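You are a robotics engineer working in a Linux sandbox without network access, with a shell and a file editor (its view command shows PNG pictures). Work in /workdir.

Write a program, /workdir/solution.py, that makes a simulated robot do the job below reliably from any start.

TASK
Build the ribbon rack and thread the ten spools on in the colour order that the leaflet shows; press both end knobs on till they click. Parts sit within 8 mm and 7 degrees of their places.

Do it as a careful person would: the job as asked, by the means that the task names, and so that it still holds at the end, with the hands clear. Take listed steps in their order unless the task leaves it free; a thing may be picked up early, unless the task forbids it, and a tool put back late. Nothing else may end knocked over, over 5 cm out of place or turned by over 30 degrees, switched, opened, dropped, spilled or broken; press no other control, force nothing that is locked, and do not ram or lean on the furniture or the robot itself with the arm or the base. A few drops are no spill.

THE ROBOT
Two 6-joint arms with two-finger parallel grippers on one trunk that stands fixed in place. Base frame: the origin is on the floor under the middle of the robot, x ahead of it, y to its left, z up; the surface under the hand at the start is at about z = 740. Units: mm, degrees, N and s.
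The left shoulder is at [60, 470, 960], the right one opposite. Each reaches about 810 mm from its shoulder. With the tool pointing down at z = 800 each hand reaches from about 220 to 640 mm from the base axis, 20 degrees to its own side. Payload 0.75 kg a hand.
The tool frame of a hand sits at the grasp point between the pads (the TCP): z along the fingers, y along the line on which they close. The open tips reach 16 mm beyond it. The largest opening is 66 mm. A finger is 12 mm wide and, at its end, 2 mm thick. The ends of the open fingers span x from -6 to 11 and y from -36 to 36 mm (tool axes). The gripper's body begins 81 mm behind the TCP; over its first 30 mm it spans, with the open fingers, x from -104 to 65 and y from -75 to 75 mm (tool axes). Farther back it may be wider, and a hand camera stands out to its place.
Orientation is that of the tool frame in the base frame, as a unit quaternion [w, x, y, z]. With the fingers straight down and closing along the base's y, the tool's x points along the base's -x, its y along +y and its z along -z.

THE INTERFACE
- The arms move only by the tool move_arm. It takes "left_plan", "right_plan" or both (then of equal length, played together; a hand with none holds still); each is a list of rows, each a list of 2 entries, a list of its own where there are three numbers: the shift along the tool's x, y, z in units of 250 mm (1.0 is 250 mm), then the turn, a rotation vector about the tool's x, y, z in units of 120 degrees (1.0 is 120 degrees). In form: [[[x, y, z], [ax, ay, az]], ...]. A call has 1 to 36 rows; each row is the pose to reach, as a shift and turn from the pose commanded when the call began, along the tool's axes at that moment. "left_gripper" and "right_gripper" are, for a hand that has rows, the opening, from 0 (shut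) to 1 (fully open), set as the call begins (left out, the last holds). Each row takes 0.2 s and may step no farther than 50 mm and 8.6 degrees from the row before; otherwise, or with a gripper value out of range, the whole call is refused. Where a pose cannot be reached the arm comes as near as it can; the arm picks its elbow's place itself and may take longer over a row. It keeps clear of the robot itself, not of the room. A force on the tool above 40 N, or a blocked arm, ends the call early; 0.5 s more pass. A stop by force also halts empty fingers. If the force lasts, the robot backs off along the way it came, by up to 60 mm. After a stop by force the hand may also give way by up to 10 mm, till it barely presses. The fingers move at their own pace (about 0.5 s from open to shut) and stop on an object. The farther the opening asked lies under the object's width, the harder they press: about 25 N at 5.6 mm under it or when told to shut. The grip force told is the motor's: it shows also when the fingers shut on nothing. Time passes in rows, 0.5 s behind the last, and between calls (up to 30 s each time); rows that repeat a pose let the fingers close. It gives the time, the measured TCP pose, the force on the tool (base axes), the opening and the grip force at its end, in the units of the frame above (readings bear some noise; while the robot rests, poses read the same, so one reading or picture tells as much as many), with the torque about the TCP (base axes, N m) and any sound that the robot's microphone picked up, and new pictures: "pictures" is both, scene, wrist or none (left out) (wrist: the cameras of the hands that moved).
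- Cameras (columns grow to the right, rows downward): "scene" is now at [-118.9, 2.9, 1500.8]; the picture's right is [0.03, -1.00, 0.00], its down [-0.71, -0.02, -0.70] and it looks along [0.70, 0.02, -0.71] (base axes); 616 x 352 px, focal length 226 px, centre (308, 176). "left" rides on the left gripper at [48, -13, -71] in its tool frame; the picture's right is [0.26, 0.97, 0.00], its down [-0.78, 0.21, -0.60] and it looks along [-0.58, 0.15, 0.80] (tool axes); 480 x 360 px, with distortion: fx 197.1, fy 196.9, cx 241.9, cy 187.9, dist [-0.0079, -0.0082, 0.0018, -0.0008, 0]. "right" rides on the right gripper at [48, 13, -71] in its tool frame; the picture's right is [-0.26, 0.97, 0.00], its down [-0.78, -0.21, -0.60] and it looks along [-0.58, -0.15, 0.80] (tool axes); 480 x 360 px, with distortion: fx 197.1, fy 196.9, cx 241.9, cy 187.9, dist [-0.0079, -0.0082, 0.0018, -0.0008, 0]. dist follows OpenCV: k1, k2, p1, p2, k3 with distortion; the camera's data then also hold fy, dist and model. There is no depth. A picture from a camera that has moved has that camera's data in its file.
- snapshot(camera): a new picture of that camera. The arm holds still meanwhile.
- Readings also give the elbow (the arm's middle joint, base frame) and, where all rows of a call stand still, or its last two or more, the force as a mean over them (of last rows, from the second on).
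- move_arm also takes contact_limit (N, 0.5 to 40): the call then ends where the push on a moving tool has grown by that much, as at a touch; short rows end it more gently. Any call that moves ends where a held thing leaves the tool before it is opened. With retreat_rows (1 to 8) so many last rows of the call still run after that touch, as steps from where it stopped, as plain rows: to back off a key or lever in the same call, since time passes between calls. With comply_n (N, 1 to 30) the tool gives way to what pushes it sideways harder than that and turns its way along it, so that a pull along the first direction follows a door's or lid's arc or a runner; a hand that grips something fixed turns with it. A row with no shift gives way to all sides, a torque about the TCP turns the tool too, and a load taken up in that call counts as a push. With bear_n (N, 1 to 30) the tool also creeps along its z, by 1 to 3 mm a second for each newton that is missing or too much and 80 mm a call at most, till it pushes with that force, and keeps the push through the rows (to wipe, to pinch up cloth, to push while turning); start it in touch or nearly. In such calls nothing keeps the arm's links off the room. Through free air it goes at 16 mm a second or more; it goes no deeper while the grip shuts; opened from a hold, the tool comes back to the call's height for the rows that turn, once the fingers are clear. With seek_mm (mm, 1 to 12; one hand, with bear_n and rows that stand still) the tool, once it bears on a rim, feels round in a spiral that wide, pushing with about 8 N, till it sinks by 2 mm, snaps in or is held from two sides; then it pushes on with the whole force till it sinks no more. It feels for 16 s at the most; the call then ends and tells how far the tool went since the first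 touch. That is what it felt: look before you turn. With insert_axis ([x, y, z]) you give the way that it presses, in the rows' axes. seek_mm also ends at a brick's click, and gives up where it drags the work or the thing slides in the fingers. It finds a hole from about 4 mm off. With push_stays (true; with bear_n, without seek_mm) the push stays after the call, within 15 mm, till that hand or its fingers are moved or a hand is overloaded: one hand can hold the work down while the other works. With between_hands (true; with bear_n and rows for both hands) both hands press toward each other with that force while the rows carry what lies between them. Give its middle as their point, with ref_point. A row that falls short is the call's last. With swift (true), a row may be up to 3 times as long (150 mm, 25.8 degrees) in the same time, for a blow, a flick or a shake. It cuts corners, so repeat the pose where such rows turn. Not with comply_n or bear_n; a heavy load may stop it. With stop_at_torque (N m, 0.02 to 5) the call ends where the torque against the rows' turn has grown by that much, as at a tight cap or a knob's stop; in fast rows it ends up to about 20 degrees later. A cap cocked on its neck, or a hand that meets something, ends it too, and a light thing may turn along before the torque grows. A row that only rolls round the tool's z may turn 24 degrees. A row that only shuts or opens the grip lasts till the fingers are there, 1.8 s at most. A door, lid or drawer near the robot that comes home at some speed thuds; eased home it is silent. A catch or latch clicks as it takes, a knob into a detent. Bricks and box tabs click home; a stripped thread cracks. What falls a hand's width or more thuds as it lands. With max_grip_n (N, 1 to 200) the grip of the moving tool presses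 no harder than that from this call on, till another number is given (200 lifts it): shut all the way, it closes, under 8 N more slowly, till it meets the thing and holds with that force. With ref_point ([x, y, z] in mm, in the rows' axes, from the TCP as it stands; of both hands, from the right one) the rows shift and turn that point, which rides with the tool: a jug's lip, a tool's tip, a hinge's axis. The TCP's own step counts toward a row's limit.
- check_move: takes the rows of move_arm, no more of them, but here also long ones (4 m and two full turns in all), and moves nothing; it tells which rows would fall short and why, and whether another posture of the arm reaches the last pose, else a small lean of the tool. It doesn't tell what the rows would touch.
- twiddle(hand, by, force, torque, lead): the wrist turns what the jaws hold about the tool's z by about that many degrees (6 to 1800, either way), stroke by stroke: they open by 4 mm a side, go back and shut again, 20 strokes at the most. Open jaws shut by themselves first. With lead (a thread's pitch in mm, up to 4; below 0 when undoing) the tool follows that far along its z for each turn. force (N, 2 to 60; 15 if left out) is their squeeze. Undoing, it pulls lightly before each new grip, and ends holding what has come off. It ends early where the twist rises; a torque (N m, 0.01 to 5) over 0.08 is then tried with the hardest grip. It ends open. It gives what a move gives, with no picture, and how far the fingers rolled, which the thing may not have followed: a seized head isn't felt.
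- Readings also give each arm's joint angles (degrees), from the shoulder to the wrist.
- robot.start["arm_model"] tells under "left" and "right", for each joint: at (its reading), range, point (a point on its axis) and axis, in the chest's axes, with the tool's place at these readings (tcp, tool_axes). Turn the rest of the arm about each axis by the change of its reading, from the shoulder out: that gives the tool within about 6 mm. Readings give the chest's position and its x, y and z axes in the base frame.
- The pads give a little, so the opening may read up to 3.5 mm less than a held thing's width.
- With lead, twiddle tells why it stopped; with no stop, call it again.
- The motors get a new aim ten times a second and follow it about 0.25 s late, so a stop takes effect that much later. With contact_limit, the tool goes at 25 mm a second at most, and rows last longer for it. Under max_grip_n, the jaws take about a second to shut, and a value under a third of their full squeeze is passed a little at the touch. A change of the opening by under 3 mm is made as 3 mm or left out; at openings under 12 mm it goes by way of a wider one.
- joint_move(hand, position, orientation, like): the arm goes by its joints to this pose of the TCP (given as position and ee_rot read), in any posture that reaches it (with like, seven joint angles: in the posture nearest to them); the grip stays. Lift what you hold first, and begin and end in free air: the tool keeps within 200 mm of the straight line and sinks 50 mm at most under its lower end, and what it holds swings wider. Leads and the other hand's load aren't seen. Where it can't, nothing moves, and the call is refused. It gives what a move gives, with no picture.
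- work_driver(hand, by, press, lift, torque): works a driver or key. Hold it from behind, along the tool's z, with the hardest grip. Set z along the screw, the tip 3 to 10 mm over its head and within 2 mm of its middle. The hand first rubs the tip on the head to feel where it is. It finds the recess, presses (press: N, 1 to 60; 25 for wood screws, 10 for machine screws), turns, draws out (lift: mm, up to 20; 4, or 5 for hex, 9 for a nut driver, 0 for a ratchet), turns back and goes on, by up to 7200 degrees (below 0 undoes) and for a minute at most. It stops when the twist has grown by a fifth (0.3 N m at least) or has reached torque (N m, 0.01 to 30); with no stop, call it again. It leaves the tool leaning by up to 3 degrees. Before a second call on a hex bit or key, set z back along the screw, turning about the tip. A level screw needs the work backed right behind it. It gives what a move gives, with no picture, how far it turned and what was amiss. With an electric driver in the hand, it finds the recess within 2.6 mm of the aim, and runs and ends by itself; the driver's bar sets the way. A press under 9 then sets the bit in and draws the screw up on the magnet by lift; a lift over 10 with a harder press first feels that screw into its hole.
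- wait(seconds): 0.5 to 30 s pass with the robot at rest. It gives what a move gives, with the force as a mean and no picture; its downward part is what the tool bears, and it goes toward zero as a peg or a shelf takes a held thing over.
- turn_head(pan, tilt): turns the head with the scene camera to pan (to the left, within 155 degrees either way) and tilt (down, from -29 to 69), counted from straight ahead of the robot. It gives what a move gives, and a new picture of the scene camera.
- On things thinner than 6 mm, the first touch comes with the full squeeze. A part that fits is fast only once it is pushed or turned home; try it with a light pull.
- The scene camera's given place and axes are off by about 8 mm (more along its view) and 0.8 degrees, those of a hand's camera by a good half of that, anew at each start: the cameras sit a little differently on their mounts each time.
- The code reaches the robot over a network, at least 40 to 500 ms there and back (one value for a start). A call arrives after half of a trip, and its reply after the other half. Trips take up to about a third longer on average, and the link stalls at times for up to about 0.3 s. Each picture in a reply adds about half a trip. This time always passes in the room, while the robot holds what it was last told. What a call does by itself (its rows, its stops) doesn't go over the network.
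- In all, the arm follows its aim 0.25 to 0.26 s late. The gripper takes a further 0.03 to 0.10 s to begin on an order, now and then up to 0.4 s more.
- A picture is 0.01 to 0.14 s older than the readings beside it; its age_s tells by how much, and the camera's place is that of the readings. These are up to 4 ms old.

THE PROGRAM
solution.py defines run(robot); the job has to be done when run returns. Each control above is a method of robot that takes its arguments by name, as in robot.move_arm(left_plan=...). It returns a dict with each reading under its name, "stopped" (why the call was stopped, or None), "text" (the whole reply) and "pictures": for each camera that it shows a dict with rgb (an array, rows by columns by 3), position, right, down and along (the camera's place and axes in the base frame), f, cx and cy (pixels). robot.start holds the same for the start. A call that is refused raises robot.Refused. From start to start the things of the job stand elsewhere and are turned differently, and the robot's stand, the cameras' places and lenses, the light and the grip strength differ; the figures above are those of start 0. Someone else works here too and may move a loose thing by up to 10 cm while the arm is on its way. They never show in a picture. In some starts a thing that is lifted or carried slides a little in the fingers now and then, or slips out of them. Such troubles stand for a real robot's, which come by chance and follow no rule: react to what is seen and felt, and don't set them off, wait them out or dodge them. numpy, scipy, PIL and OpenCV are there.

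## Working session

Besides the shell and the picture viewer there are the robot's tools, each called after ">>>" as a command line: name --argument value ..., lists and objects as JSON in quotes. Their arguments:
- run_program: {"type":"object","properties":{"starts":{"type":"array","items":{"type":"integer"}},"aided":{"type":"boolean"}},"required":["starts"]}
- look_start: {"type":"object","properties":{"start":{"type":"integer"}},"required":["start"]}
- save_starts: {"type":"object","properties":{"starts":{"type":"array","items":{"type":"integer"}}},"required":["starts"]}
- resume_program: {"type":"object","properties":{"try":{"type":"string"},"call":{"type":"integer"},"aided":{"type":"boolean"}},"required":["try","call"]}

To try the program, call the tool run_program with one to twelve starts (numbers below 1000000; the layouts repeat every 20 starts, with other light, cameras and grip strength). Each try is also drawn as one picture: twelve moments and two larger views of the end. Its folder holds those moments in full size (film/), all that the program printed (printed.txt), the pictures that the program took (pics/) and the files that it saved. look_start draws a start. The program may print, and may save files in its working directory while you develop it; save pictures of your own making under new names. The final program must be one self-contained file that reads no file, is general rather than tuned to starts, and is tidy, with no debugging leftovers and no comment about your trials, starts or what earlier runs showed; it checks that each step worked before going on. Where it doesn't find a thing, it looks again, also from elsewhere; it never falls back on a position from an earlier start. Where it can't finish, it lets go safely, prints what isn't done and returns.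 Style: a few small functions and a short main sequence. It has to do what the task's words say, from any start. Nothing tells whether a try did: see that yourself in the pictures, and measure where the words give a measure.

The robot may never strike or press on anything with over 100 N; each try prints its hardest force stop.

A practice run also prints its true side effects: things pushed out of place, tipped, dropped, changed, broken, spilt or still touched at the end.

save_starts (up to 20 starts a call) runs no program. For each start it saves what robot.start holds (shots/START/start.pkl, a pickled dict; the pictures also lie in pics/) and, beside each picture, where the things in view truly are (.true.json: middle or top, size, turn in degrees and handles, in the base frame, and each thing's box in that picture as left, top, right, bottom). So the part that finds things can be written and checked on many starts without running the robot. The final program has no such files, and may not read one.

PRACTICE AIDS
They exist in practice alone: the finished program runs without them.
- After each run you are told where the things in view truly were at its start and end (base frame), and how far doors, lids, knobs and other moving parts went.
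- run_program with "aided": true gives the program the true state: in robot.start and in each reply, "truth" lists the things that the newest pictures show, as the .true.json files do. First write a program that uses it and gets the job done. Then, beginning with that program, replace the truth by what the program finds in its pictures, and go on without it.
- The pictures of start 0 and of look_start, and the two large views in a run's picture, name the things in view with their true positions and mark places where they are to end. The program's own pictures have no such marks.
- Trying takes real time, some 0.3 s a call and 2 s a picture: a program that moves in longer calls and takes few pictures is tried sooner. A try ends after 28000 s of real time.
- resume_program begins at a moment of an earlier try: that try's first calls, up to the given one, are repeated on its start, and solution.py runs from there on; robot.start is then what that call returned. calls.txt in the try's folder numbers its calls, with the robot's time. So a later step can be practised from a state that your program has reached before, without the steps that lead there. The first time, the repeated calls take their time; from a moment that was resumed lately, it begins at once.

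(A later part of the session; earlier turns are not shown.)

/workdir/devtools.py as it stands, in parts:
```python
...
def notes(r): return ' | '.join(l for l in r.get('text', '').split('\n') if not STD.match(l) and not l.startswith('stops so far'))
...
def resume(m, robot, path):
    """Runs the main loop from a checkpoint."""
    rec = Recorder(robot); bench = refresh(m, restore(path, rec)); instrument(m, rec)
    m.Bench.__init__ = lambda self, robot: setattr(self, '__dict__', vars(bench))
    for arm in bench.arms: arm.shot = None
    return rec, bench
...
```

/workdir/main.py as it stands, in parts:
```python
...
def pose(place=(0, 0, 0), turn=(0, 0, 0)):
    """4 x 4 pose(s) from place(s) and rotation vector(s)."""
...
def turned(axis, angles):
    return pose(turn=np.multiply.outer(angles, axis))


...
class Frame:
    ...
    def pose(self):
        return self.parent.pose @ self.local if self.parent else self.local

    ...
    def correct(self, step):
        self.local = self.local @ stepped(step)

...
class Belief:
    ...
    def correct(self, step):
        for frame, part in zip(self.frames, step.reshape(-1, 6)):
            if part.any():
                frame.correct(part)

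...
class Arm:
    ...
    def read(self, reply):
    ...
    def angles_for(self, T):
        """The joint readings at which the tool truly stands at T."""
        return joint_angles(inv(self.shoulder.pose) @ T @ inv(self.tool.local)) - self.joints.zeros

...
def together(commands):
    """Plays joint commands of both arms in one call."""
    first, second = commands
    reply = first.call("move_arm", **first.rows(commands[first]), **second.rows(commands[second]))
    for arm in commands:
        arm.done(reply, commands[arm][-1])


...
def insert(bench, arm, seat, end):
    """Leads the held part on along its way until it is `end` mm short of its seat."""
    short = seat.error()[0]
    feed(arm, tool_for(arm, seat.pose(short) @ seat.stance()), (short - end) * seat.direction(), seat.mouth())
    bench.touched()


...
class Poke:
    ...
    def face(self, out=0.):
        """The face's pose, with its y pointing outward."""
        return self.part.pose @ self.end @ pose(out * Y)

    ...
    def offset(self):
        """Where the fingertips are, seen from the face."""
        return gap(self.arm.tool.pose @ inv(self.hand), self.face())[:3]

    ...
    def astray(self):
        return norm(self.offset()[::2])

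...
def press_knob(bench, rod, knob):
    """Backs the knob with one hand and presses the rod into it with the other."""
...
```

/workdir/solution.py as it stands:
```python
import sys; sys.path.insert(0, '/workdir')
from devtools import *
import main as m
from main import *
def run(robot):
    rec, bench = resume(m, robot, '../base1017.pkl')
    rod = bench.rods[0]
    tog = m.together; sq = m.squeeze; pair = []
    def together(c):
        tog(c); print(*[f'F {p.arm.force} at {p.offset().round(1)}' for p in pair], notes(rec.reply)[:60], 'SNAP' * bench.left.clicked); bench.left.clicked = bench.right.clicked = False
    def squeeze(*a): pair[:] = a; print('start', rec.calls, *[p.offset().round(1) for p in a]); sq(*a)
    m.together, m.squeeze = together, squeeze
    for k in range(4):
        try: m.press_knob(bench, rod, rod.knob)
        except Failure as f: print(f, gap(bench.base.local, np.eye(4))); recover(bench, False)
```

>>> resume_program --try "039_start1017" --call 526

```text
start 1017: the program ran to its end; ended at 1195 s after 121 calls; force stops 0; side effects: none; picture: runs/041_start1017/film.png
truly, at the start (base frame, mm): white upright middle [580.0, 201.0, 797.0], turned -90.0 degrees; headed rod middle [442.0, 54.0, 767.0], turned 0.0 degrees; blue ribbon spool middle [571.0, -155.0, 772.0], turned 0.0 degrees; purple ribbon spool middle [488.0, -211.0, 772.0], turned 0.0 degrees; pink ribbon spool middle [654.0, -155.0, 772.0], turned 0.0 degrees; grey ribbon spool middle [488.0, -99.0, 772.0], turned 0.0 degrees; black ribbon spool middle [405.0, -155.0, 772.0], turned 0.0 degrees; headed rod middle [386.0, 54.0, 767.0], turned 0.0 degrees; red ribbon spool middle [654.0, -211.0, 772.0], turned 0.0 degrees; orange ribbon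 spool middle [405.0, -99.0, 772.0], turned 0.0 degrees; yellow ribbon spool middle [571.0, -211.0, 772.0], turned 0.0 degrees; green ribbon spool middle [405.0, -211.0, 772.0], turned 0.0 degrees; teal ribbon spool middle [488.0, -155.0, 772.0], turned 0.0 degrees; white tie bar middle [549.0, 299.0, 765.0], turned -89.0 degrees; brown end knob middle [425.0, 280.0, 761.0], turned 0.0 degrees; brown end knob middle [425.0, 217.0, 761.0], turned 0.0 degrees
truly, at the end (base frame, mm): white upright middle [575.0, 107.0, 805.0], turned -90.0 degrees; headed rod middle [619.0, 54.0, 823.0], turned 14.0 degrees; blue ribbon spool middle [618.0, 72.0, 821.0], turned 4.0 degrees; purple ribbon spool middle [619.0, 52.0, 820.0], turned 4.0 degrees; pink ribbon spool middle [619.0, 32.0, 819.0], turned 9.0 degrees; grey ribbon spool middle [620.0, 12.0, 819.0], turned 4.0 degrees; black ribbon spool middle [620.0, -8.0, 818.0], turned 4.0 degrees; headed rod middle [533.0, 61.0, 824.0], turned 14.0 degrees; red ribbon spool middle [532.0, 74.0, 821.0], turned 8.0 degrees; orange ribbon spool middle [533.0, 54.0, 820.0], turned 2.0 degrees; yellow ribbon spool middle [534.0, 34.0, 819.0], turned 1.0 degrees; green ribbon spool middle [533.0, 14.0, 819.0], turned 4.0 degrees; teal ribbon spool middle [533.0, -6.0, 818.0], turned 2.0 degrees; white tie bar middle [577.0, -23.0, 819.0], turned 91.0 degrees; brown end knob middle [425.0, 280.0, 761.0], turned 0.0 degrees; brown end knob middle [620.0, -37.0, 820.0], turned 0.0 degrees
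start 542 [ 0.1  3.6 -0.4] [-3.7 -1.6  3.7]
F [-0.8  6.6 -1.1] at [-1.6  3.  -2.4] F [-5.6 -6.7  1.9] at [-1.8 -1.4  2.5]  
F [-2.2  6.5 -0.1] at [-2.4  2.9 -3.6] F [ 3.4 -1.9  0.4] at [-0.9 -1.1  0.9]  
F [-7.1  8.4 -0.6] at [-2.   2.3 -1.9] F [ 3.4 -2.  -1.7] at [ 0.7 -0.4 -1.3]  
F [-4.8  0.3  0.4] at [-2.5  1.9 -1.9] F [-5.7 -1.7  0.5] at [ 0.8 -0.1 -1. ] stopped in row 5 (left hand): the arm was blocked (hand on s 
REFUSED move_arm row 1 steps farther than a row can; nothing moved
the robot refused a move: row 1 steps farther than a row can; nothing moved [-0.19  0.19  0.38  0.01 -0.02 -0.01]
start 581 [2.3 1.7 6. ] [-3.7 -0.9  1.2]
F [14.9  1.1 -3.3] at [2.1 1.2 4.4] F [ 4.5 -1.3 -6.1] at [-2.8 -0.7  0.4]  
F [-4.8  8.2 -0.3] at [0.8 1.  4.8] F [ 0.2 -3.5 -4.4] at [-2.  -0.5  0.4]  
F [-0.2  6.3 -1.8] at [1.3 0.5 5.3] F [14.5  2.3 -6. ] at [-1.6  0.4  2.2]  
F [-7.   2.5 -0.8] at [1.1 0.6 4.9] F [-6.  -2.5  1. ] at [-1.   0.5  2.4] stopped in row 5 (left hand): the arm was blocked (hand on s 
REFUSED move_arm row 1 steps farther than a row can; nothing moved
the robot refused a move: row 1 steps farther than a row can; nothing moved [-0.26  0.36  0.36 -0.   -0.   -0.1 ]
start 613 [2.4 3.4 1.3] [-2.1 -1.4  0.1]
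F [12.   3.  -2.6] at [0.6 2.3 1.6] F [ 2.3 -3.1 -4.5] at [-3.7 -0.5  1.2]  
F [ 1.1  5.2 -1.2] at [-0.1  1.4  2. ] F [14.   4.4 -7.4] at [-1.9  0.3 -0.3]  
F [-7.4  8.8 -1.3] at [-0.3  1.   3.2] F [ 6.8 -0.6 -5.7] at [-0.3  0.5 -1.3]  
F [-7.2  2.5  0. ] at [0.9 0.7 5.2] F [-4.8 -2.8  2.5] at [ 0.2  0.7 -1. ] stopped in row 5 (left hand): the arm was blocked (hand on s 
REFUSED move_arm row 1 steps farther than a row can; nothing moved
the robot refused a move: row 1 steps farther than a row can; nothing moved [-0.04 -0.4   0.36 -0.01  0.01 -0.13]
start 635 [ 1.2  3.5 -0.8] [-2.5 -1.7 -0.4]
F [ 1.2  6.1 -1.6] at [ 0.8  3.2 -0.7] F [14.7  3.1 -5.9] at [-1.9 -1.5 -0.7]  
F [-2.2  6.8 -3.2] at [-1.5  2.5 -1.5] F [12.6  1.2 -6.5] at [-1.6 -0.6 -0.9]  
F [ 9.5  4.  -3.1] at [-0.6  2.1 -0.3] F [-3.1 -5.3 -3.4] at [-2.  -0.6  0.3]  
F [-4.1  0.7  0. ] at [-1.1  1.8 -0.5] F [2.6 3.  0.1] at [-3.2 -1.5  3.7] heard: snap | stopped in row 5 (left hand): the arm was bloc SNAP
REFUSED move_arm row 1 steps farther than a row can; nothing moved
the robot refused a move: row 1 steps farther than a row can; nothing moved [-0.08 -0.39  0.35 -0.03  0.03 -0.04]
```

```bash
cd /workdir && cat > dev_sq.py <<'EOF'
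import sys; sys.path.insert(0, '/workdir')
from devtools import *
import main as m
from main import *
MODE = open('/workdir/mode.txt').read().split()
def run(robot):
    rec, bench = resume(m, robot, '../base1017.pkl')
    rod = bench.rods[0]; rng = np.random.default_rng(int(MODE[0]))
    bench.belief.correct(np.r_[np.zeros(6), rng.normal(size=6) * .05, np.zeros(len(bench.belief.cov) - 12)])
    def squeeze(pusher, anvil):
        print('start', rec.calls, *[p.offset().round(1) for p in (pusher, anvil)])
        def leaning(poke, force, side):
            stand = poke.arm.angles_for(poke.face(poke.offset()[1]) @ pose(side) @ poke.hand)
            return poke.arm.leaning(-force * poke.face()[:3, 1], poke.face()[:3, 3], stand)
        def push(forces, sides=None):
            sides = np.zeros((len(forces), 3)) if sides is None else sides
            together({pusher.arm: [leaning(pusher, f + 2, 0 * X) for f in forces], anvil.arm: [leaning(anvil, f, s) for f, s in zip(forces, sides)]})
            print(max(forces), *[f'F {p.arm.force} at {p.offset().round(1)}' for p in (pusher, anvil)], notes(rec.reply)[:50])
        push([2, 4, 4])
        for item in MODE[1:]:
            f = float(item[1:])
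            if item[0] == 'w':
                sides = 3 * turned(Y, np.arange(0, 720, 60))[:, :3, 0]
                push([f / 2, f] + [f] * 12 + [f, f / 2, 4], np.vstack([np.zeros((2, 3)), sides, np.zeros((3, 3))]))
            else: push([min(f, x) for x in (5, 14, 23, 32, 32)] + [min(f, x) for x in (23, 14, 5)])
            if anvil.arm.clicked or max(pusher.astray(), anvil.astray()) > 8: break
        push([2, 0]); raise SystemExit
    m.squeeze = squeeze
    try: m.press_knob(bench, rod, rod.knob)
    except SystemExit: pass
EOF
cp dev_sq.py solution.py; echo "1 w10 w14 w14 p21 p26 p30 p30" > mode.txt
```

```text
(no output)
```

>>> resume_program --try "039_start1017" --call 526

```text
start 1017: the program ran to its end; ended at 1032 s after 22 calls; force stops 0; side effects: ribbon rod0 is still touched; ribbon knob1 is still touched; picture: runs/042_start1017/film.png
truly, at the start (base frame, mm): white upright middle [580.0, 201.0, 797.0], turned -90.0 degrees; headed rod middle [442.0, 54.0, 767.0], turned 0.0 degrees; blue ribbon spool middle [571.0, -155.0, 772.0], turned 0.0 degrees; purple ribbon spool middle [488.0, -211.0, 772.0], turned 0.0 degrees; pink ribbon spool middle [654.0, -155.0, 772.0], turned 0.0 degrees; grey ribbon spool middle [488.0, -99.0, 772.0], turned 0.0 degrees; black ribbon spool middle [405.0, -155.0, 772.0], turned 0.0 degrees; headed rod middle [386.0, 54.0, 767.0], turned 0.0 degrees; red ribbon spool middle [654.0, -211.0, 772.0], turned 0.0 degrees; orange ribbon spool middle [405.0, -99.0, 772.0], turned 0.0 degrees; yellow ribbon spool middle [571.0, -211.0, 772.0], turned 0.0 degrees; green ribbon spool middle [405.0, -211.0, 772.0], turned 0.0 degrees; teal ribbon spool middle [488.0, -155.0, 772.0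], turned 0.0 degrees; white tie bar middle [549.0, 299.0, 765.0], turned -89.0 degrees; brown end knob middle [425.0, 280.0, 761.0], turned 0.0 degrees; brown end knob middle [425.0, 217.0, 761.0], turned 0.0 degrees
truly, at the end (base frame, mm): white upright middle [575.0, 107.0, 805.0], turned -90.0 degrees; headed rod middle [619.0, 53.0, 823.0], turned 14.0 degrees; blue ribbon spool middle [618.0, 71.0, 821.0], turned 3.0 degrees; purple ribbon spool middle [619.0, 51.0, 820.0], turned 3.0 degrees; pink ribbon spool middle [619.0, 31.0, 819.0], turned 9.0 degrees; grey ribbon spool middle [620.0, 11.0, 819.0], turned 3.0 degrees; black ribbon spool middle [620.0, -9.0, 818.0], turned 3.0 degrees; headed rod middle [533.0, 61.0, 824.0], turned 13.0 degrees; red ribbon spool middle [532.0, 75.0, 821.0], turned 8.0 degrees; orange ribbon spool middle [532.0, 55.0, 820.0], turned 1.0 degrees; yellow ribbon spool middle [533.0, 35.0, 819.0], turned 1.0 degrees; green ribbon spool middle [533.0, 14.0, 819.0], turned 4.0 degrees; teal ribbon spool middle [533.0, -6.0, 818.0], turned 2.0 degrees; white tie bar middle [577.0, -24.0, 819.0], turned 91.0 degrees; brown end knob middle [425.0, 280.0, 761.0], turned 0.0 degrees; brown end knob middle [620.0, -38.0, 820.0], turned -1.0 degrees
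start 542 [ 1.6  3.8 -0.3] [-2.2 -1.5  5.5]
4 F [ 6.1  3.7 -1.3] at [-0.   3.1  0. ] F [-8.6 -9.6  1.6] at [-1.7 -1.1  4.9] 
10.0 F [ 8.3  2.6 -2.4] at [-2.1  2.  -2.6] F [ 4.6 -2.7  0. ] at [-1.4 -0.3  3.3] 
14.0 F [ 9.7  4.2 -1.2] at [-1.4  1.8 -2.1] F [-0.2 -3.7  1.5] at [-1.2  0.   2.9] 
14.0 F [-14.8   8.9   2.2] at [-2.   1.1  1.2] F [-1.3 -4.7  0.7] at [-0.9  1.   1.4] 
21.0 F [-5.   1.7 -0.7] at [-0.9  0.9  0.8] F [-6.5 -3.6  1.6] at [ 0.3 -0.2  3.1] heard: snap | stopped in row 5 (left hand): the ar
2 F [ 2.4  1.  -4.3] at [1.9 0.7 7. ] F [ 2.2  1.8 -4.6] at [-1.9  0.   4.7]
```

```bash
cd /workdir && ls && cat src/h_fitting.py && cat dev_sq.py && cat mode.txt
```

```text
__pycache__
armdata.pkl
ba.pkl
base0.py
base1017.pkl
build.sh
ck371_1017.pkl
crop.py
dev.py
dev_knob.py
dev_rods.py
dev_sq.py
devtools.py
e1.py
e2.py
e3.py
e4.py
e5.py
e6.py
e7.py
ed.py
fingers.pkl
fsets.pkl
full.py
m1.txt
m2.txt
main.py
mock.py
mode.txt
p1.py
p2.py
p3.py
p4.py
pics
playback.py
plot.py
pnp0.py
poses0.pkl
replay.py
rods.py
rp.py
runs
shots
show.sh
solution.py
src
src_036
start0
t1.py
t10.py
t11.py
t12.py
t13.py
t14.py
t15.py
t16.py
t17.py
t18.py
t19.py
t2.py
t2.txt
t20.py
t21.py
t22.py
t23.py
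t3.py
t30.py
t31.py
t32.py
t33.py
t34.py
t35.py
t36.py
t37.py
t38.py
t39.py
t4.py
t40.py
t41.py
t42.py
t43.py
t44.py
t45.py
t5.py
t50.py
t51.py
t52.py
t53.py
t6.py
t60.py
t7.py
t8.py
t9.py
tile.py
tints.py
view
vis0.py


# ---------------------------------------------------------------- leading parts in

def sideways(way):
    """Unit vectors across a way: a zero one first, then up, down and to both sides."""
    up = unit(np.cross(way, X)) * np.sign(np.cross(way, X) @ (0, .1, 1))
    return np.array([0 * up, up, -up, np.cross(way, up), np.cross(up, way)])


class Seat:
    """A part's place on another one and the straight way into it. `lead` is the part's leading point,
    which meets the way's mouth `depth` mm before the place and may be `play` mm off to go in.
    A part with wide holes may take one of several `leans` on its way."""

    def __init__(self, part, parent, place, way, lead, depth, play, leans=(0,)):
        self.part, self.parent, self.local = part, parent, pose(place)
        self.way, self.lead, self.depth, self.play = way, lead * way, depth, play
        self.stances = np.concatenate([turned(X, lean) @ part.symmetries for lean in leans])

    def pose(self, short=0.):
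        return self.parent.pose @ self.local @ pose(-short * self.way)

    def goals(self, end=0):
        """The part's stances before the mouth and `end` mm short of the place."""
        return [self.pose(short) @ self.stances for short in (self.depth + 20, end)]

    def stance(self):
        """The stance that the part is nearest to."""
        return self.stances[np.trace(inv(self.pose() @ self.stances) @ self.part.pose, axis1=1, axis2=2).argmax()]

    def error(self):
        """How far the part's leading point is short of its place and to the side of its way, and the part's tilt."""
        T = inv(self.pose()) @ self.part.pose @ inv(self.stance())
        shift = (T @ (*self.lead, 1))[:3] - self.lead
        return -shift @ self.way, norm(np.cross(shift, self.way)), angle(T[:3, :3] @ self.way, self.way)

    def direction(self):
        return self.pose()[:3, :3] @ self.way

    def mouth(self):
        return (self.pose(self.depth) @ (*self.lead, 1))[:3]


def advance(arm, seat, end, shift=0 * X, look=False):
    """Moves the held part along its way until it is `end` mm short of its seat. Tells whether it got there."""
    start, stance = seat.error()[0], seat.stance()
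    shorts = np.linspace(start, end, int(abs(start - end) / 4) + 2)[1:]
    path = arm.angles_for(np.array([tool_for(arm, pose(shift) @ seat.pose(short) @ stance) for short in shorts]))
    arm.follow(path, min(start, end) > seat.depth, look=look)
    return seat.error()[0] < end + 4


def feel(arm, seat):
    """Slides the held part around on the rim that it has met, ever wider. Returns the shift at which it sank in."""
    rim, across = seat.error()[0], sideways(seat.direction())[1::2]
    for k in range(14):
        shift = seat.play * (.35 + k / 12) * np.array([np.cos(1.25 * k), np.sin(1.25 * k)]) @ across
        advance(arm, seat, rim - 6, shift)
        if seat.error()[0] < rim - 3.3:
            return shift


def creep(arm, seat, end):
    """Moves the held part past the mouth of its way in short steps. Tells whether it got in."""
    shift, start = 0 * X, seat.depth + 5
    for short in np.linspace(start, end, round((start - end) / max(seat.play, 2.7)) + 1):
        if short < seat.error()[0] and not advance(arm, seat, short, shift):
            shift = feel(arm, seat)
            if shift is None:
                return False
    return True


def enter(bench, seat, end):
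    """Brings a part to the mouth of its way and leads it in, by an arm that can take it on until it is
    `end` mm short of its seat. After a miss it backs off and aims anew. Returns the arm."""
    arm, lead_in = bring(bench, seat.part, seat.goals(end)), min(12, .6 * seat.depth)
    for _ in range(3):
        for clear in (13, 8):
            advance(arm, seat, seat.depth + clear, look=True)
            watch(bench, arm)
        entered = creep(arm, seat, seat.depth - lead_in)
        bench.touched()
        if entered:
            bench.belief.loosen(seat.part, SLIP / 4, axes=arm.tool.pose)
            watch(bench, arm)
            if seat.error()[0] < seat.depth - lead_in / 2:
                return arm
        advance(arm, seat, seat.depth + 25, look=True)
        bench.look(arm)
        witness(bench, arm)
    raise Failure(f"the {seat.part.name} does not go in")


def feed(arm, start, stroke, mouth, step=11):
    """Moves the tool from a pose by a stroke, in short steps. Where it catches, it backs off and tries
    again, tilted a little about the mouth of the way. Returns how much of the stroke is left."""
    way, distance = unit(stroke), norm(stroke)
    done = (arm.tool.pose - start)[:3, 3] @ way
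    for side in np.vstack([1.2 * sideways(way), 2.6 * sideways(way)[1:]]):
        tilt = pose(mouth, np.cross(side, way)) @ pose(-mouth)
        gain = stride = 0
        while done < distance - 2.5 and gain >= stride / 2:
            stride = min(step, distance - done)
            arm.follow(arm.line(tilt @ pose((done + stride) * way) @ start, 4), free=False)
            gain = (arm.tool.pose - start)[:3, 3] @ way - done
            done += gain
        if done > distance - 4:
            break
        done -= 3
        arm.follow(arm.line(pose(done * way) @ start, 2), free=False)
    return distance - done


def insert(bench, arm, seat, end):
    """Leads the held part on along its way until it is `end` mm short of its seat."""
    short = seat.error()[0]
    feed(arm, tool_for(arm, seat.pose(short) @ seat.stance()), (short - end) * seat.direction(), seat.mouth())
    bench.touched()


def withdraw(bench, arm, seat, reason):
    """Takes the held part out of its way again."""
    bench.belief.loosen(seat.part, SLIP, axes=arm.tool.pose)
    advance(arm, seat, seat.depth + 20, look=True)
    bench.look(arm)
    raise Failure(f"the {seat.part.name} {reason}")


def deposit(bench, arm, seat):
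    """Eases off, and notes that the held part now rests in its way."""
    arm.relax()
    T = seat.pose(seat.error()[0])
    bench.belief.attach(seat.part, seat.parent)
    bench.belief.put(seat.part, T, spread(1, 1))


def borne(arm, slack):
    """Lowers the held part and tells whether it came to rest on something, within some slack."""
    start = arm.tool.pose
    arm.follow(arm.line(pose(-(slack + 10) * Z) @ start, 3), free=False)
    sunk = start[2, 3] - arm.tool.pose[2, 3]
    arm.follow(arm.line(pose(-slack / 2 * Z) @ start, 3), free=False)
    return sunk < slack + 6.5


# ---------------------------------------------------------------- pushing with the fingertips

@functools.cache
def pokes():
    """Tool poses in which the shut fingertips touch the origin from the side of +y, and their costs."""
    turns = np.array(list(itertools.product(range(0, 360, 10), (0, 15, 30, 40, 50, 60), range(0, 360, 30))))
    poses = turned(Y, turns[:, 0]) @ turned(X, 90 + turns[:, 1]) @ turned(Z, turns[:, 2])
    tips = np.array(list(itertools.product(FINGER[0][1], (-2, 2), [TIP])))
    weights = np.exp(-placed(poses, tips)[..., 1])
    return poses @ pose(-weights @ tips / weights.sum(1, keepdims=True)), (turns[:, 1] / 60) ** 2


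class Poke:
    """A hand that pushes on the end face of a round part, `y` along its axis, by some stroke."""

    def __init__(self, bench, arm, part, y, stroke=0.):
        self.bench, self.arm, self.part, self.end = bench, arm, part, pose(y * Y, (y < 0) * 180 * Z)
        poses, cost = pokes()
        cost = cost + leaning_cost(self.face() @ poses)
        for out, hover, opening in ((0, 0, 0), (-stroke, 0, 0), (15, 0, 0), (15, 45, OPEN)):
            good = np.isfinite(cost)
            tools = self.face(out) @ poses[good] @ back(hover)
            cost[good] += bench.cost(arm, tools, opening, [arm.other.tool] + [part] * (not hover))
        self.cost, self.hand = cost.min(), poses[cost.argmin()]

    def face(self, out=0.):
        """The face's pose, with its y pointing outward."""
        return self.part.pose @ self.end @ pose(out * Y)

    def tool(self, out=0.):
        return self.face(out) @ self.hand

    def offset(self):
        """Where the fingertips are, seen from the face."""
        return gap(self.arm.tool.pose @ inv(self.hand), self.face())[:3]

    def inspect(self):
        """Looks at the face through open fingers."""
        best(np.array([self.cost]))
        self.bench.travel(self.arm, self.arm.angles_for(self.tool(15) @ back(45)), opening=OPEN, look=True)
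        if not self.bench.confirm(self.part):
            self.bench.travel(self.arm, self.arm.angles_for(self.tool(15) @ back(45)))

    def approach(self):
        self.arm.send([self.arm.command] * 2, opening=0)
        self.bench.slide(self.arm, self.tool(15))
        self.bench.slide(self.arm, self.tool(4), 4)
        self.arm.settle(2)

    def astray(self):
        return norm(self.offset()[::2])

    def push(self, depth):
        """Moves the fingertips on to some depth beyond the face, and anew if they land off its middle."""
        for tries in range(5):
            if tries:
                self.arm.follow(self.arm.line(self.tool(4 - depth), 3), free=False)
            self.arm.follow(self.arm.line(self.tool(-depth), 3), free=False)
            if self.astray() < 2 + tries / 2:
                break

    def leaning(self, force):
        """The command for a push on the middle of the face."""
        stand = self.arm.angles_for(self.tool(self.offset()[1]))
        return self.arm.leaning(-force * self.face()[:3, 1], self.face()[:3, 3], stand)

    def retreat(self):
        """Draws back and looks at the face again."""
        self.bench.touched()
        self.arm.follow(self.arm.line(self.tool(15), 5), free=False)
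        self.bench.slide(self.arm, self.tool(15) @ back(45))
        self.arm.send([self.arm.command] * 2, opening=OPEN, look=True)
        self.bench.look(self.arm)


def squeeze(pusher, anvil):
    """Both hands push toward each other in short, ever firmer pushes, until there is a click or a tip slides."""
    def push(*forces):
        together({poke.arm: [poke.leaning(force + more) for force in forces] for poke, more in ((pusher, 2), (anvil, 0))})

    push(2, 4, 4)
    for peak in (11, 16, 21, 26, 30):
        push(*np.interp((1, 2, 3, 3, 2, 1, 0), (0, 3), (4, peak)))
        if anvil.arm.clicked or max(pusher.astray(), anvil.astray()) > 7.5:
            break
    push(2, 0)


# ---------------------------------------------------------------- the steps of the leaflet

def fit_upright(bench):
    seat = Seat(bench.upright, bench.base, SLOT_FLOOR * Z, -Z, 0, BASE_TOP - SLOT_FLOOR, 2)
    arm = enter(bench, seat, 0)
    insert(bench, arm, seat, 0)
    arm.press(6 * seat.direction(), bench.upright.middle())
    if seat.error()[0] > 4:
        withdraw(bench, arm, seat, "jams in the slot")
    deposit(bench, arm, seat)
    let_go(bench, arm)
    bench.confirm(bench.upright)
    if seat.error()[0] > 3 or seat.error()[2] > 3.5:
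        raise Failure("the upright is not down in its slot")


def hang(bench, rod, out, doubt, front=-np.inf):
    """Notes that a rod has slid, with its spools, until its head is about `out` mm from the upright.
    Something may have pushed the spools back as far as `front`, counted along the rod from its tip."""
    way, rod.parent = max(out, 0) - rod.sticking_out(), rod.hole
    bench.belief.put(rod, rod.hole.pose @ pose((UPRIGHT_HALF + max(out, 0)) * Y), spread((.01, doubt, .01), .001))
    bench.belief.loosen(rod.hole, spread(0, (.15, 0, .2)))
    front += rod.local[1, 3] - ROD_LENGTH
    for k, spool in reversed(list(enumerate(spool for spool in rod.spools if spool.parent is rod.hole))):
        limit = -UPRIGHT_HALF - (k + .5) * SPOOL_WIDTH
        y = min(max(spool.local[1, 3] + way, front + SPOOL_WIDTH / 2), limit)
        slide = 1.5 + min(doubt, limit - y) / 2
        bench.belief.put(spool, rod.hole.pose @ pose((0, y, -SPOOL_PLAY)), spread((.3, slide, .2), (2, .1, 2)))
        front = y + SPOOL_WIDTH / 2


def push_home(bench, rod):
    """Pushes a rod in until its head meets the upright. The rods slide freely, so this is done more than once."""
    arm = bench.left
    if arm.held:
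        hand_over(bench, arm, [])
    bench.park(arm.other)
    bench.belief.loosen(rod, spread(3 * Y, 0))
    poke = Poke(bench, arm, rod, HEAD_LENGTH, rod.sticking_out())
    poke.inspect()
    if rod.sticking_out() > 1:
        poke.approach()
        start = poke.tool(4)
        hang(bench, rod, 0, 0)
        left = feed(arm, start, (poke.tool() - start)[:3, 3], rod.along(-60))
        arm.press(-3 * poke.face()[:3, 1], poke.face()[:3, 3])
        arm.relax()
        hang(bench, rod, left - 2, 1.5)
        poke.retreat()
    if rod.sticking_out() > 3:
        raise Failure(f"the {rod.name} does not go all the way in")


def fit_rod(bench, rod):
    if not rod.rides_on(bench.upright):
        seat = Seat(rod, bench.upright, rod.hole.local[:3, 3] + UPRIGHT_HALF * Y, -Y, ROD_LENGTH, ROD_LENGTH, 2.7)
        arm = enter(bench, seat, 72)
        insert(bench, arm, seat, 72)
        if seat.error()[0] > ROD_LENGTH - 25:
            withdraw(bench, arm, seat, "catches in its hole")
        deposit(bench, arm, seat)
        let_go(bench, arm)
        bench.confirm(rod)
    push_home(bench, rod)


def threaded_depth(bench, arm, seat, rods):
    """Looks at some rods, since one that was missed has been pushed back.
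    Returns how far the held part is on the rod that it is on the least."""
    for rod in rods:
        hang(bench, rod, rod.sticking_out() + 4, 7, seat.depth - seat.error()[0] - 4)
    if arm is bench.right:
        bench.view(bench.left, np.mean([rod.along(HEAD_LENGTH + 3) for rod in rods], axis=0), 200, [], 35)
        bench.park(bench.left)
    bench.look(arm)
    lead = seat.part.pose @ inv(seat.stance()) @ (*seat.lead, 1)
    return min((inv(rod.pose) @ lead)[1] + ROD_LENGTH for rod in rods)


def thread(bench, seat, rods, slack, least=None):
    """Threads a part on the ends of rods and feels that they bear it. Where a `least` depth is given,
    that is checked in a picture too. Returns the arm, which is yet to let go."""
    arm, deep = enter(bench, seat, 0), min(seat.depth, 18)
    for depth in (deep, deep - 6):  # drawing back leaves behind a rod that was only pushed along
        advance(arm, seat, seat.depth - depth)
    if borne(arm, slack):
        insert(bench, arm, seat, 0)
        if threaded_depth(bench, arm, seat, rods) > least if least else seat.depth - seat.error()[0] > 20:
            deposit(bench, arm, seat)
            return arm
    for rod in rods:
        hang(bench, rod, max(rod.sticking_out(), deep / 2), deep / 2)
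    withdraw(bench, arm, seat, "missed the rod")


def fit_spool(bench, rod, spool):
    if spool.parent is not rod.hole:
        if rod.sticking_out() > 5:
            push_home(bench, rod)
        half = SPOOL_WIDTH / 2
        deep, shallow = (Seat(spool, rod, (depth - half - ROD_LENGTH) * Y, Y, half, depth, 5) for depth in (40, 28))
        easy = any(placing_costs(bench, arm, spool, deep.goals()).min() < 2 for arm in bench.arms)
        arm = thread(bench, deep if easy else shallow, [rod], SPOOL_PLAY)
        bench.belief.attach(spool, rod.hole)
        hang(bench, rod, rod.sticking_out() + .7, 2)
        let_go(bench, arm)
    bench.confirm(spool)


def fit_tie(bench):
    if bench.tie.parent is not bench.upright:
        for rod in bench.rods:
            push_home(bench, rod)
        tips = placed(inv(bench.upright.pose), [rod.along(-ROD_LENGTH) for rod in bench.rods]).mean(0)
        depth = KNOB_BORE + 2 * TIE_HALF + 1
        seat = Seat(bench.tie, bench.upright, tips + (depth - TIE_HALF) * Y, Y, TIE_HALF, depth, 3.5, (0, -6, 6, -12, 12))
        arm = thread(bench, seat, bench.rods, 1.8, 11)
        bench.belief.put(bench.tie, pose(-1.8 * Z) @ bench.tie.pose, spread(1, 1.5))
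        let_go(bench, arm)
    bench.confirm(bench.tie)


def fit_knob(bench, rod):
    knob, depth = rod.knob, KNOB_BORE + 1
    if knob.parent is not rod:
        push_home(bench, rod)
        seat = Seat(knob, rod, (depth - KNOB_HALF - ROD_LENGTH) * Y, Y, KNOB_HALF, depth, 3.5)
        bench.left.clicked = bench.right.clicked = False
        arm = thread(bench, seat, [rod], 1.5, 7)
        bench.belief.put(knob, pose(-Z) @ seat.pose(max(seat.error()[0], 2)), spread(1, 2))
        let_go(bench, arm)
    bench.confirm(knob)
    press_knob(bench, rod, knob)


def press_knob(bench, rod, knob):
    """Backs the knob with one hand and presses the rod into it with the other."""
    if not bench.left.clicked:
        pusher, anvil = Poke(bench, bench.left, rod, HEAD_LENGTH, 6), Poke(bench, bench.right, knob, -KNOB_HALF, 5)
        bench.park(pusher.arm)
        anvil.inspect()
        anvil.approach()
        anvil.push(5.5 - rod.sticking_out())
        hang(bench, rod, 5, 2.5)
        pusher.inspect()
        pusher.approach()
        pusher.push(-1)
        squeeze(pusher, anvil)
        hang(bench, rod, 3, 2)
        bench.belief.loosen(knob, spread(1, 2))
        anvil.retreat()
        pusher.retreat()
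    if not bench.left.clicked:
        raise Failure(f"the {knob.name} did not click")
    push_home(bench, rod)
import sys; sys.path.insert(0, '/workdir')
from devtools import *
import main as m
from main import *
MODE = open('/workdir/mode.txt').read().split()
def run(robot):
    rec, bench = resume(m, robot, '../base1017.pkl')
    rod = bench.rods[0]; rng = np.random.default_rng(int(MODE[0]))
    bench.belief.correct(np.r_[np.zeros(6), rng.normal(size=6) * .05, np.zeros(len(bench.belief.cov) - 12)])
    def squeeze(pusher, anvil):
        print('start', rec.calls, *[p.offset().round(1) for p in (pusher, anvil)])
        def leaning(poke, force, side):
            stand = poke.arm.angles_for(poke.face(poke.offset()[1]) @ pose(side) @ poke.hand)
            return poke.arm.leaning(-force * poke.face()[:3, 1], poke.face()[:3, 3], stand)
        def push(forces, sides=None):
            sides = np.zeros((len(forces), 3)) if sides is None else sides
            together({pusher.arm: [leaning(pusher, f + 2, 0 * X) for f in forces], anvil.arm: [leaning(anvil, f, s) for f, s in zip(forces, sides)]})
            print(max(forces), *[f'F {p.arm.force} at {p.offset().round(1)}' for p in (pusher, anvil)], notes(rec.reply)[:50])
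        push([2, 4, 4])
        for item in MODE[1:]:
            f = float(item[1:])
            if item[0] == 'w':
                sides = 3 * turned(Y, np.arange(0, 720, 60))[:, :3, 0]
                push([f / 2, f] + [f] * 12 + [f, f / 2, 4], np.vstack([np.zeros((2, 3)), sides, np.zeros((3, 3))]))
            else: push([min(f, x) for x in (5, 14, 23, 32, 32)] + [min(f, x) for x in (23, 14, 5)])
            if anvil.arm.clicked or max(pusher.astray(), anvil.astray()) > 8: break
        push([2, 0]); raise SystemExit
    m.squeeze = squeeze
    try: m.press_knob(bench, rod, rod.knob)
    except SystemExit: pass
1 w10 w14 w14 p21 p26 p30 p30
```

```bash
cd /workdir && cat src/z_main.py && cat full.py && cat build.sh && du -sh runs
```

```text
# ---------------------------------------------------------------- the job

TROUBLES = Failure, ArithmeticError, LookupError, ValueError


def survey(bench):
    """Finds the kit and calibrates both arms on it."""
    for arm in bench.arms:
        arm.synchronise()
        arm.follow(arm.glide([PARKED]))
    bench.find_kit()
    for arm, spots in ((bench.right, [(-90, -200), (-20, -270), (-100, -230)]),
                       (bench.left, [(-60, -20), (-90, 130), (30, 140), (-20, 170)])):
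        bench.park(arm.other)
        bench.pictures, lines = [], []
        for spot in spots:
            fit = bench.view(arm, bench.at(*spot, 10), 310, lines, room=90)
        if bench.kit not in fit.present:
            raise Failure("the kit is not to be seen")


def look_over(bench):
    """Looks at the rack from two sides and makes sure of each part that does not show as it should."""
    middle, lines = (bench.base.pose @ (0, -60, 70, 1))[:3], []
    arm = bench.nearer(middle)
    bench.park(arm.other)
    fits = [bench.view(arm, middle, 260, lines, room=50) for _ in range(2)]
    for part in bench.parts:
        seen, missed = (any(part in parts for parts in sets) for sets in zip(*[(f.present, f.absent) for f in fits]))
        if part.rides_on(bench.base) and missed and not seen:
            bench.confirm(part)


def finish(bench):
    for rod in bench.rods:
        push_home(bench, rod)
    look_over(bench)


def recover(bench, afresh):
    """After a failure: notes what has left the fingers, and takes both hands out of the way.
    To start afresh, a held part is laid down."""
    for arm in bench.arms:
        if arm.dropped:
            bench.belief.attach(arm.dropped, bench.kit)
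            bench.lose(arm.dropped)
            arm.dropped = None
        arm.relax()
        bench.back_off(arm)
        if arm.held and afresh:
            put_down(bench, arm)
    bench.touched()


def leaflet(bench):
    """The steps in their order: each one's name, its function and that function's arguments."""
    far, near = bench.rods
    steps = [("kit found", survey), ("upright", fit_upright)] + [(rod.name, fit_rod, rod) for rod in bench.rods]
    steps += [(rod.spools[k].name, fit_spool, rod, rod.spools[k]) for k in range(len(far.spools)) for rod in (near, far)]
    steps += [("tie bar", fit_tie)] + [(rod.knob.name, fit_knob, rod) for rod in bench.rods]
    return steps + [("last check", finish)]


def still_open(bench):
    return [step for step in leaflet(bench) if step[0] not in bench.done]


def attempt(bench, failures):
    """Does the first step that is open, after finding whatever has gone astray."""
    if failures:
        recover(bench, afresh=failures % 2 == 0)
    if "kit found" in bench.done:
        for part in bench.parts:
            if not part.shapes:
                bench.find(part)
        if failures % 2:
            look_over(bench)
    name, step, *arguments = still_open(bench)[0]
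    step(bench, *arguments)
    bench.done.add(name)


def clear_hands(bench):
    for _ in range(3):
        try:
            recover(bench, afresh=True)
            for arm in bench.arms:
                bench.park(arm)
            return
        except TROUBLES as trouble:
            print(f"The hands are not clear yet: {trouble}.")


def run(robot):
    bench, in_a_row, in_all = Bench(robot), 0, 0
    while still_open(bench) and in_a_row < 8 and in_all < 30:
        try:
            attempt(bench, in_a_row)
            in_a_row = 0
        except TROUBLES as trouble:
            print(f"Trouble: {trouble}.")
            in_a_row, in_all = in_a_row + 1, in_all + 1
    clear_hands(bench)
    left = ", ".join(step[0] for step in still_open(bench))
    print(f"Not done: {left}." if left else "The rack is built.")
import sys; sys.path.insert(0, '/workdir')
from devtools import *
import main as m
def run(robot):
    rec = Recorder(robot); instrument(m, rec)
    m.run(rec)
    log('END', rec.calls, rec.reply['time'])
#!/bin/sh
cd /workdir && cat src/[a-z]_*.py > main.py && python -c "import main"
463M	runs
```

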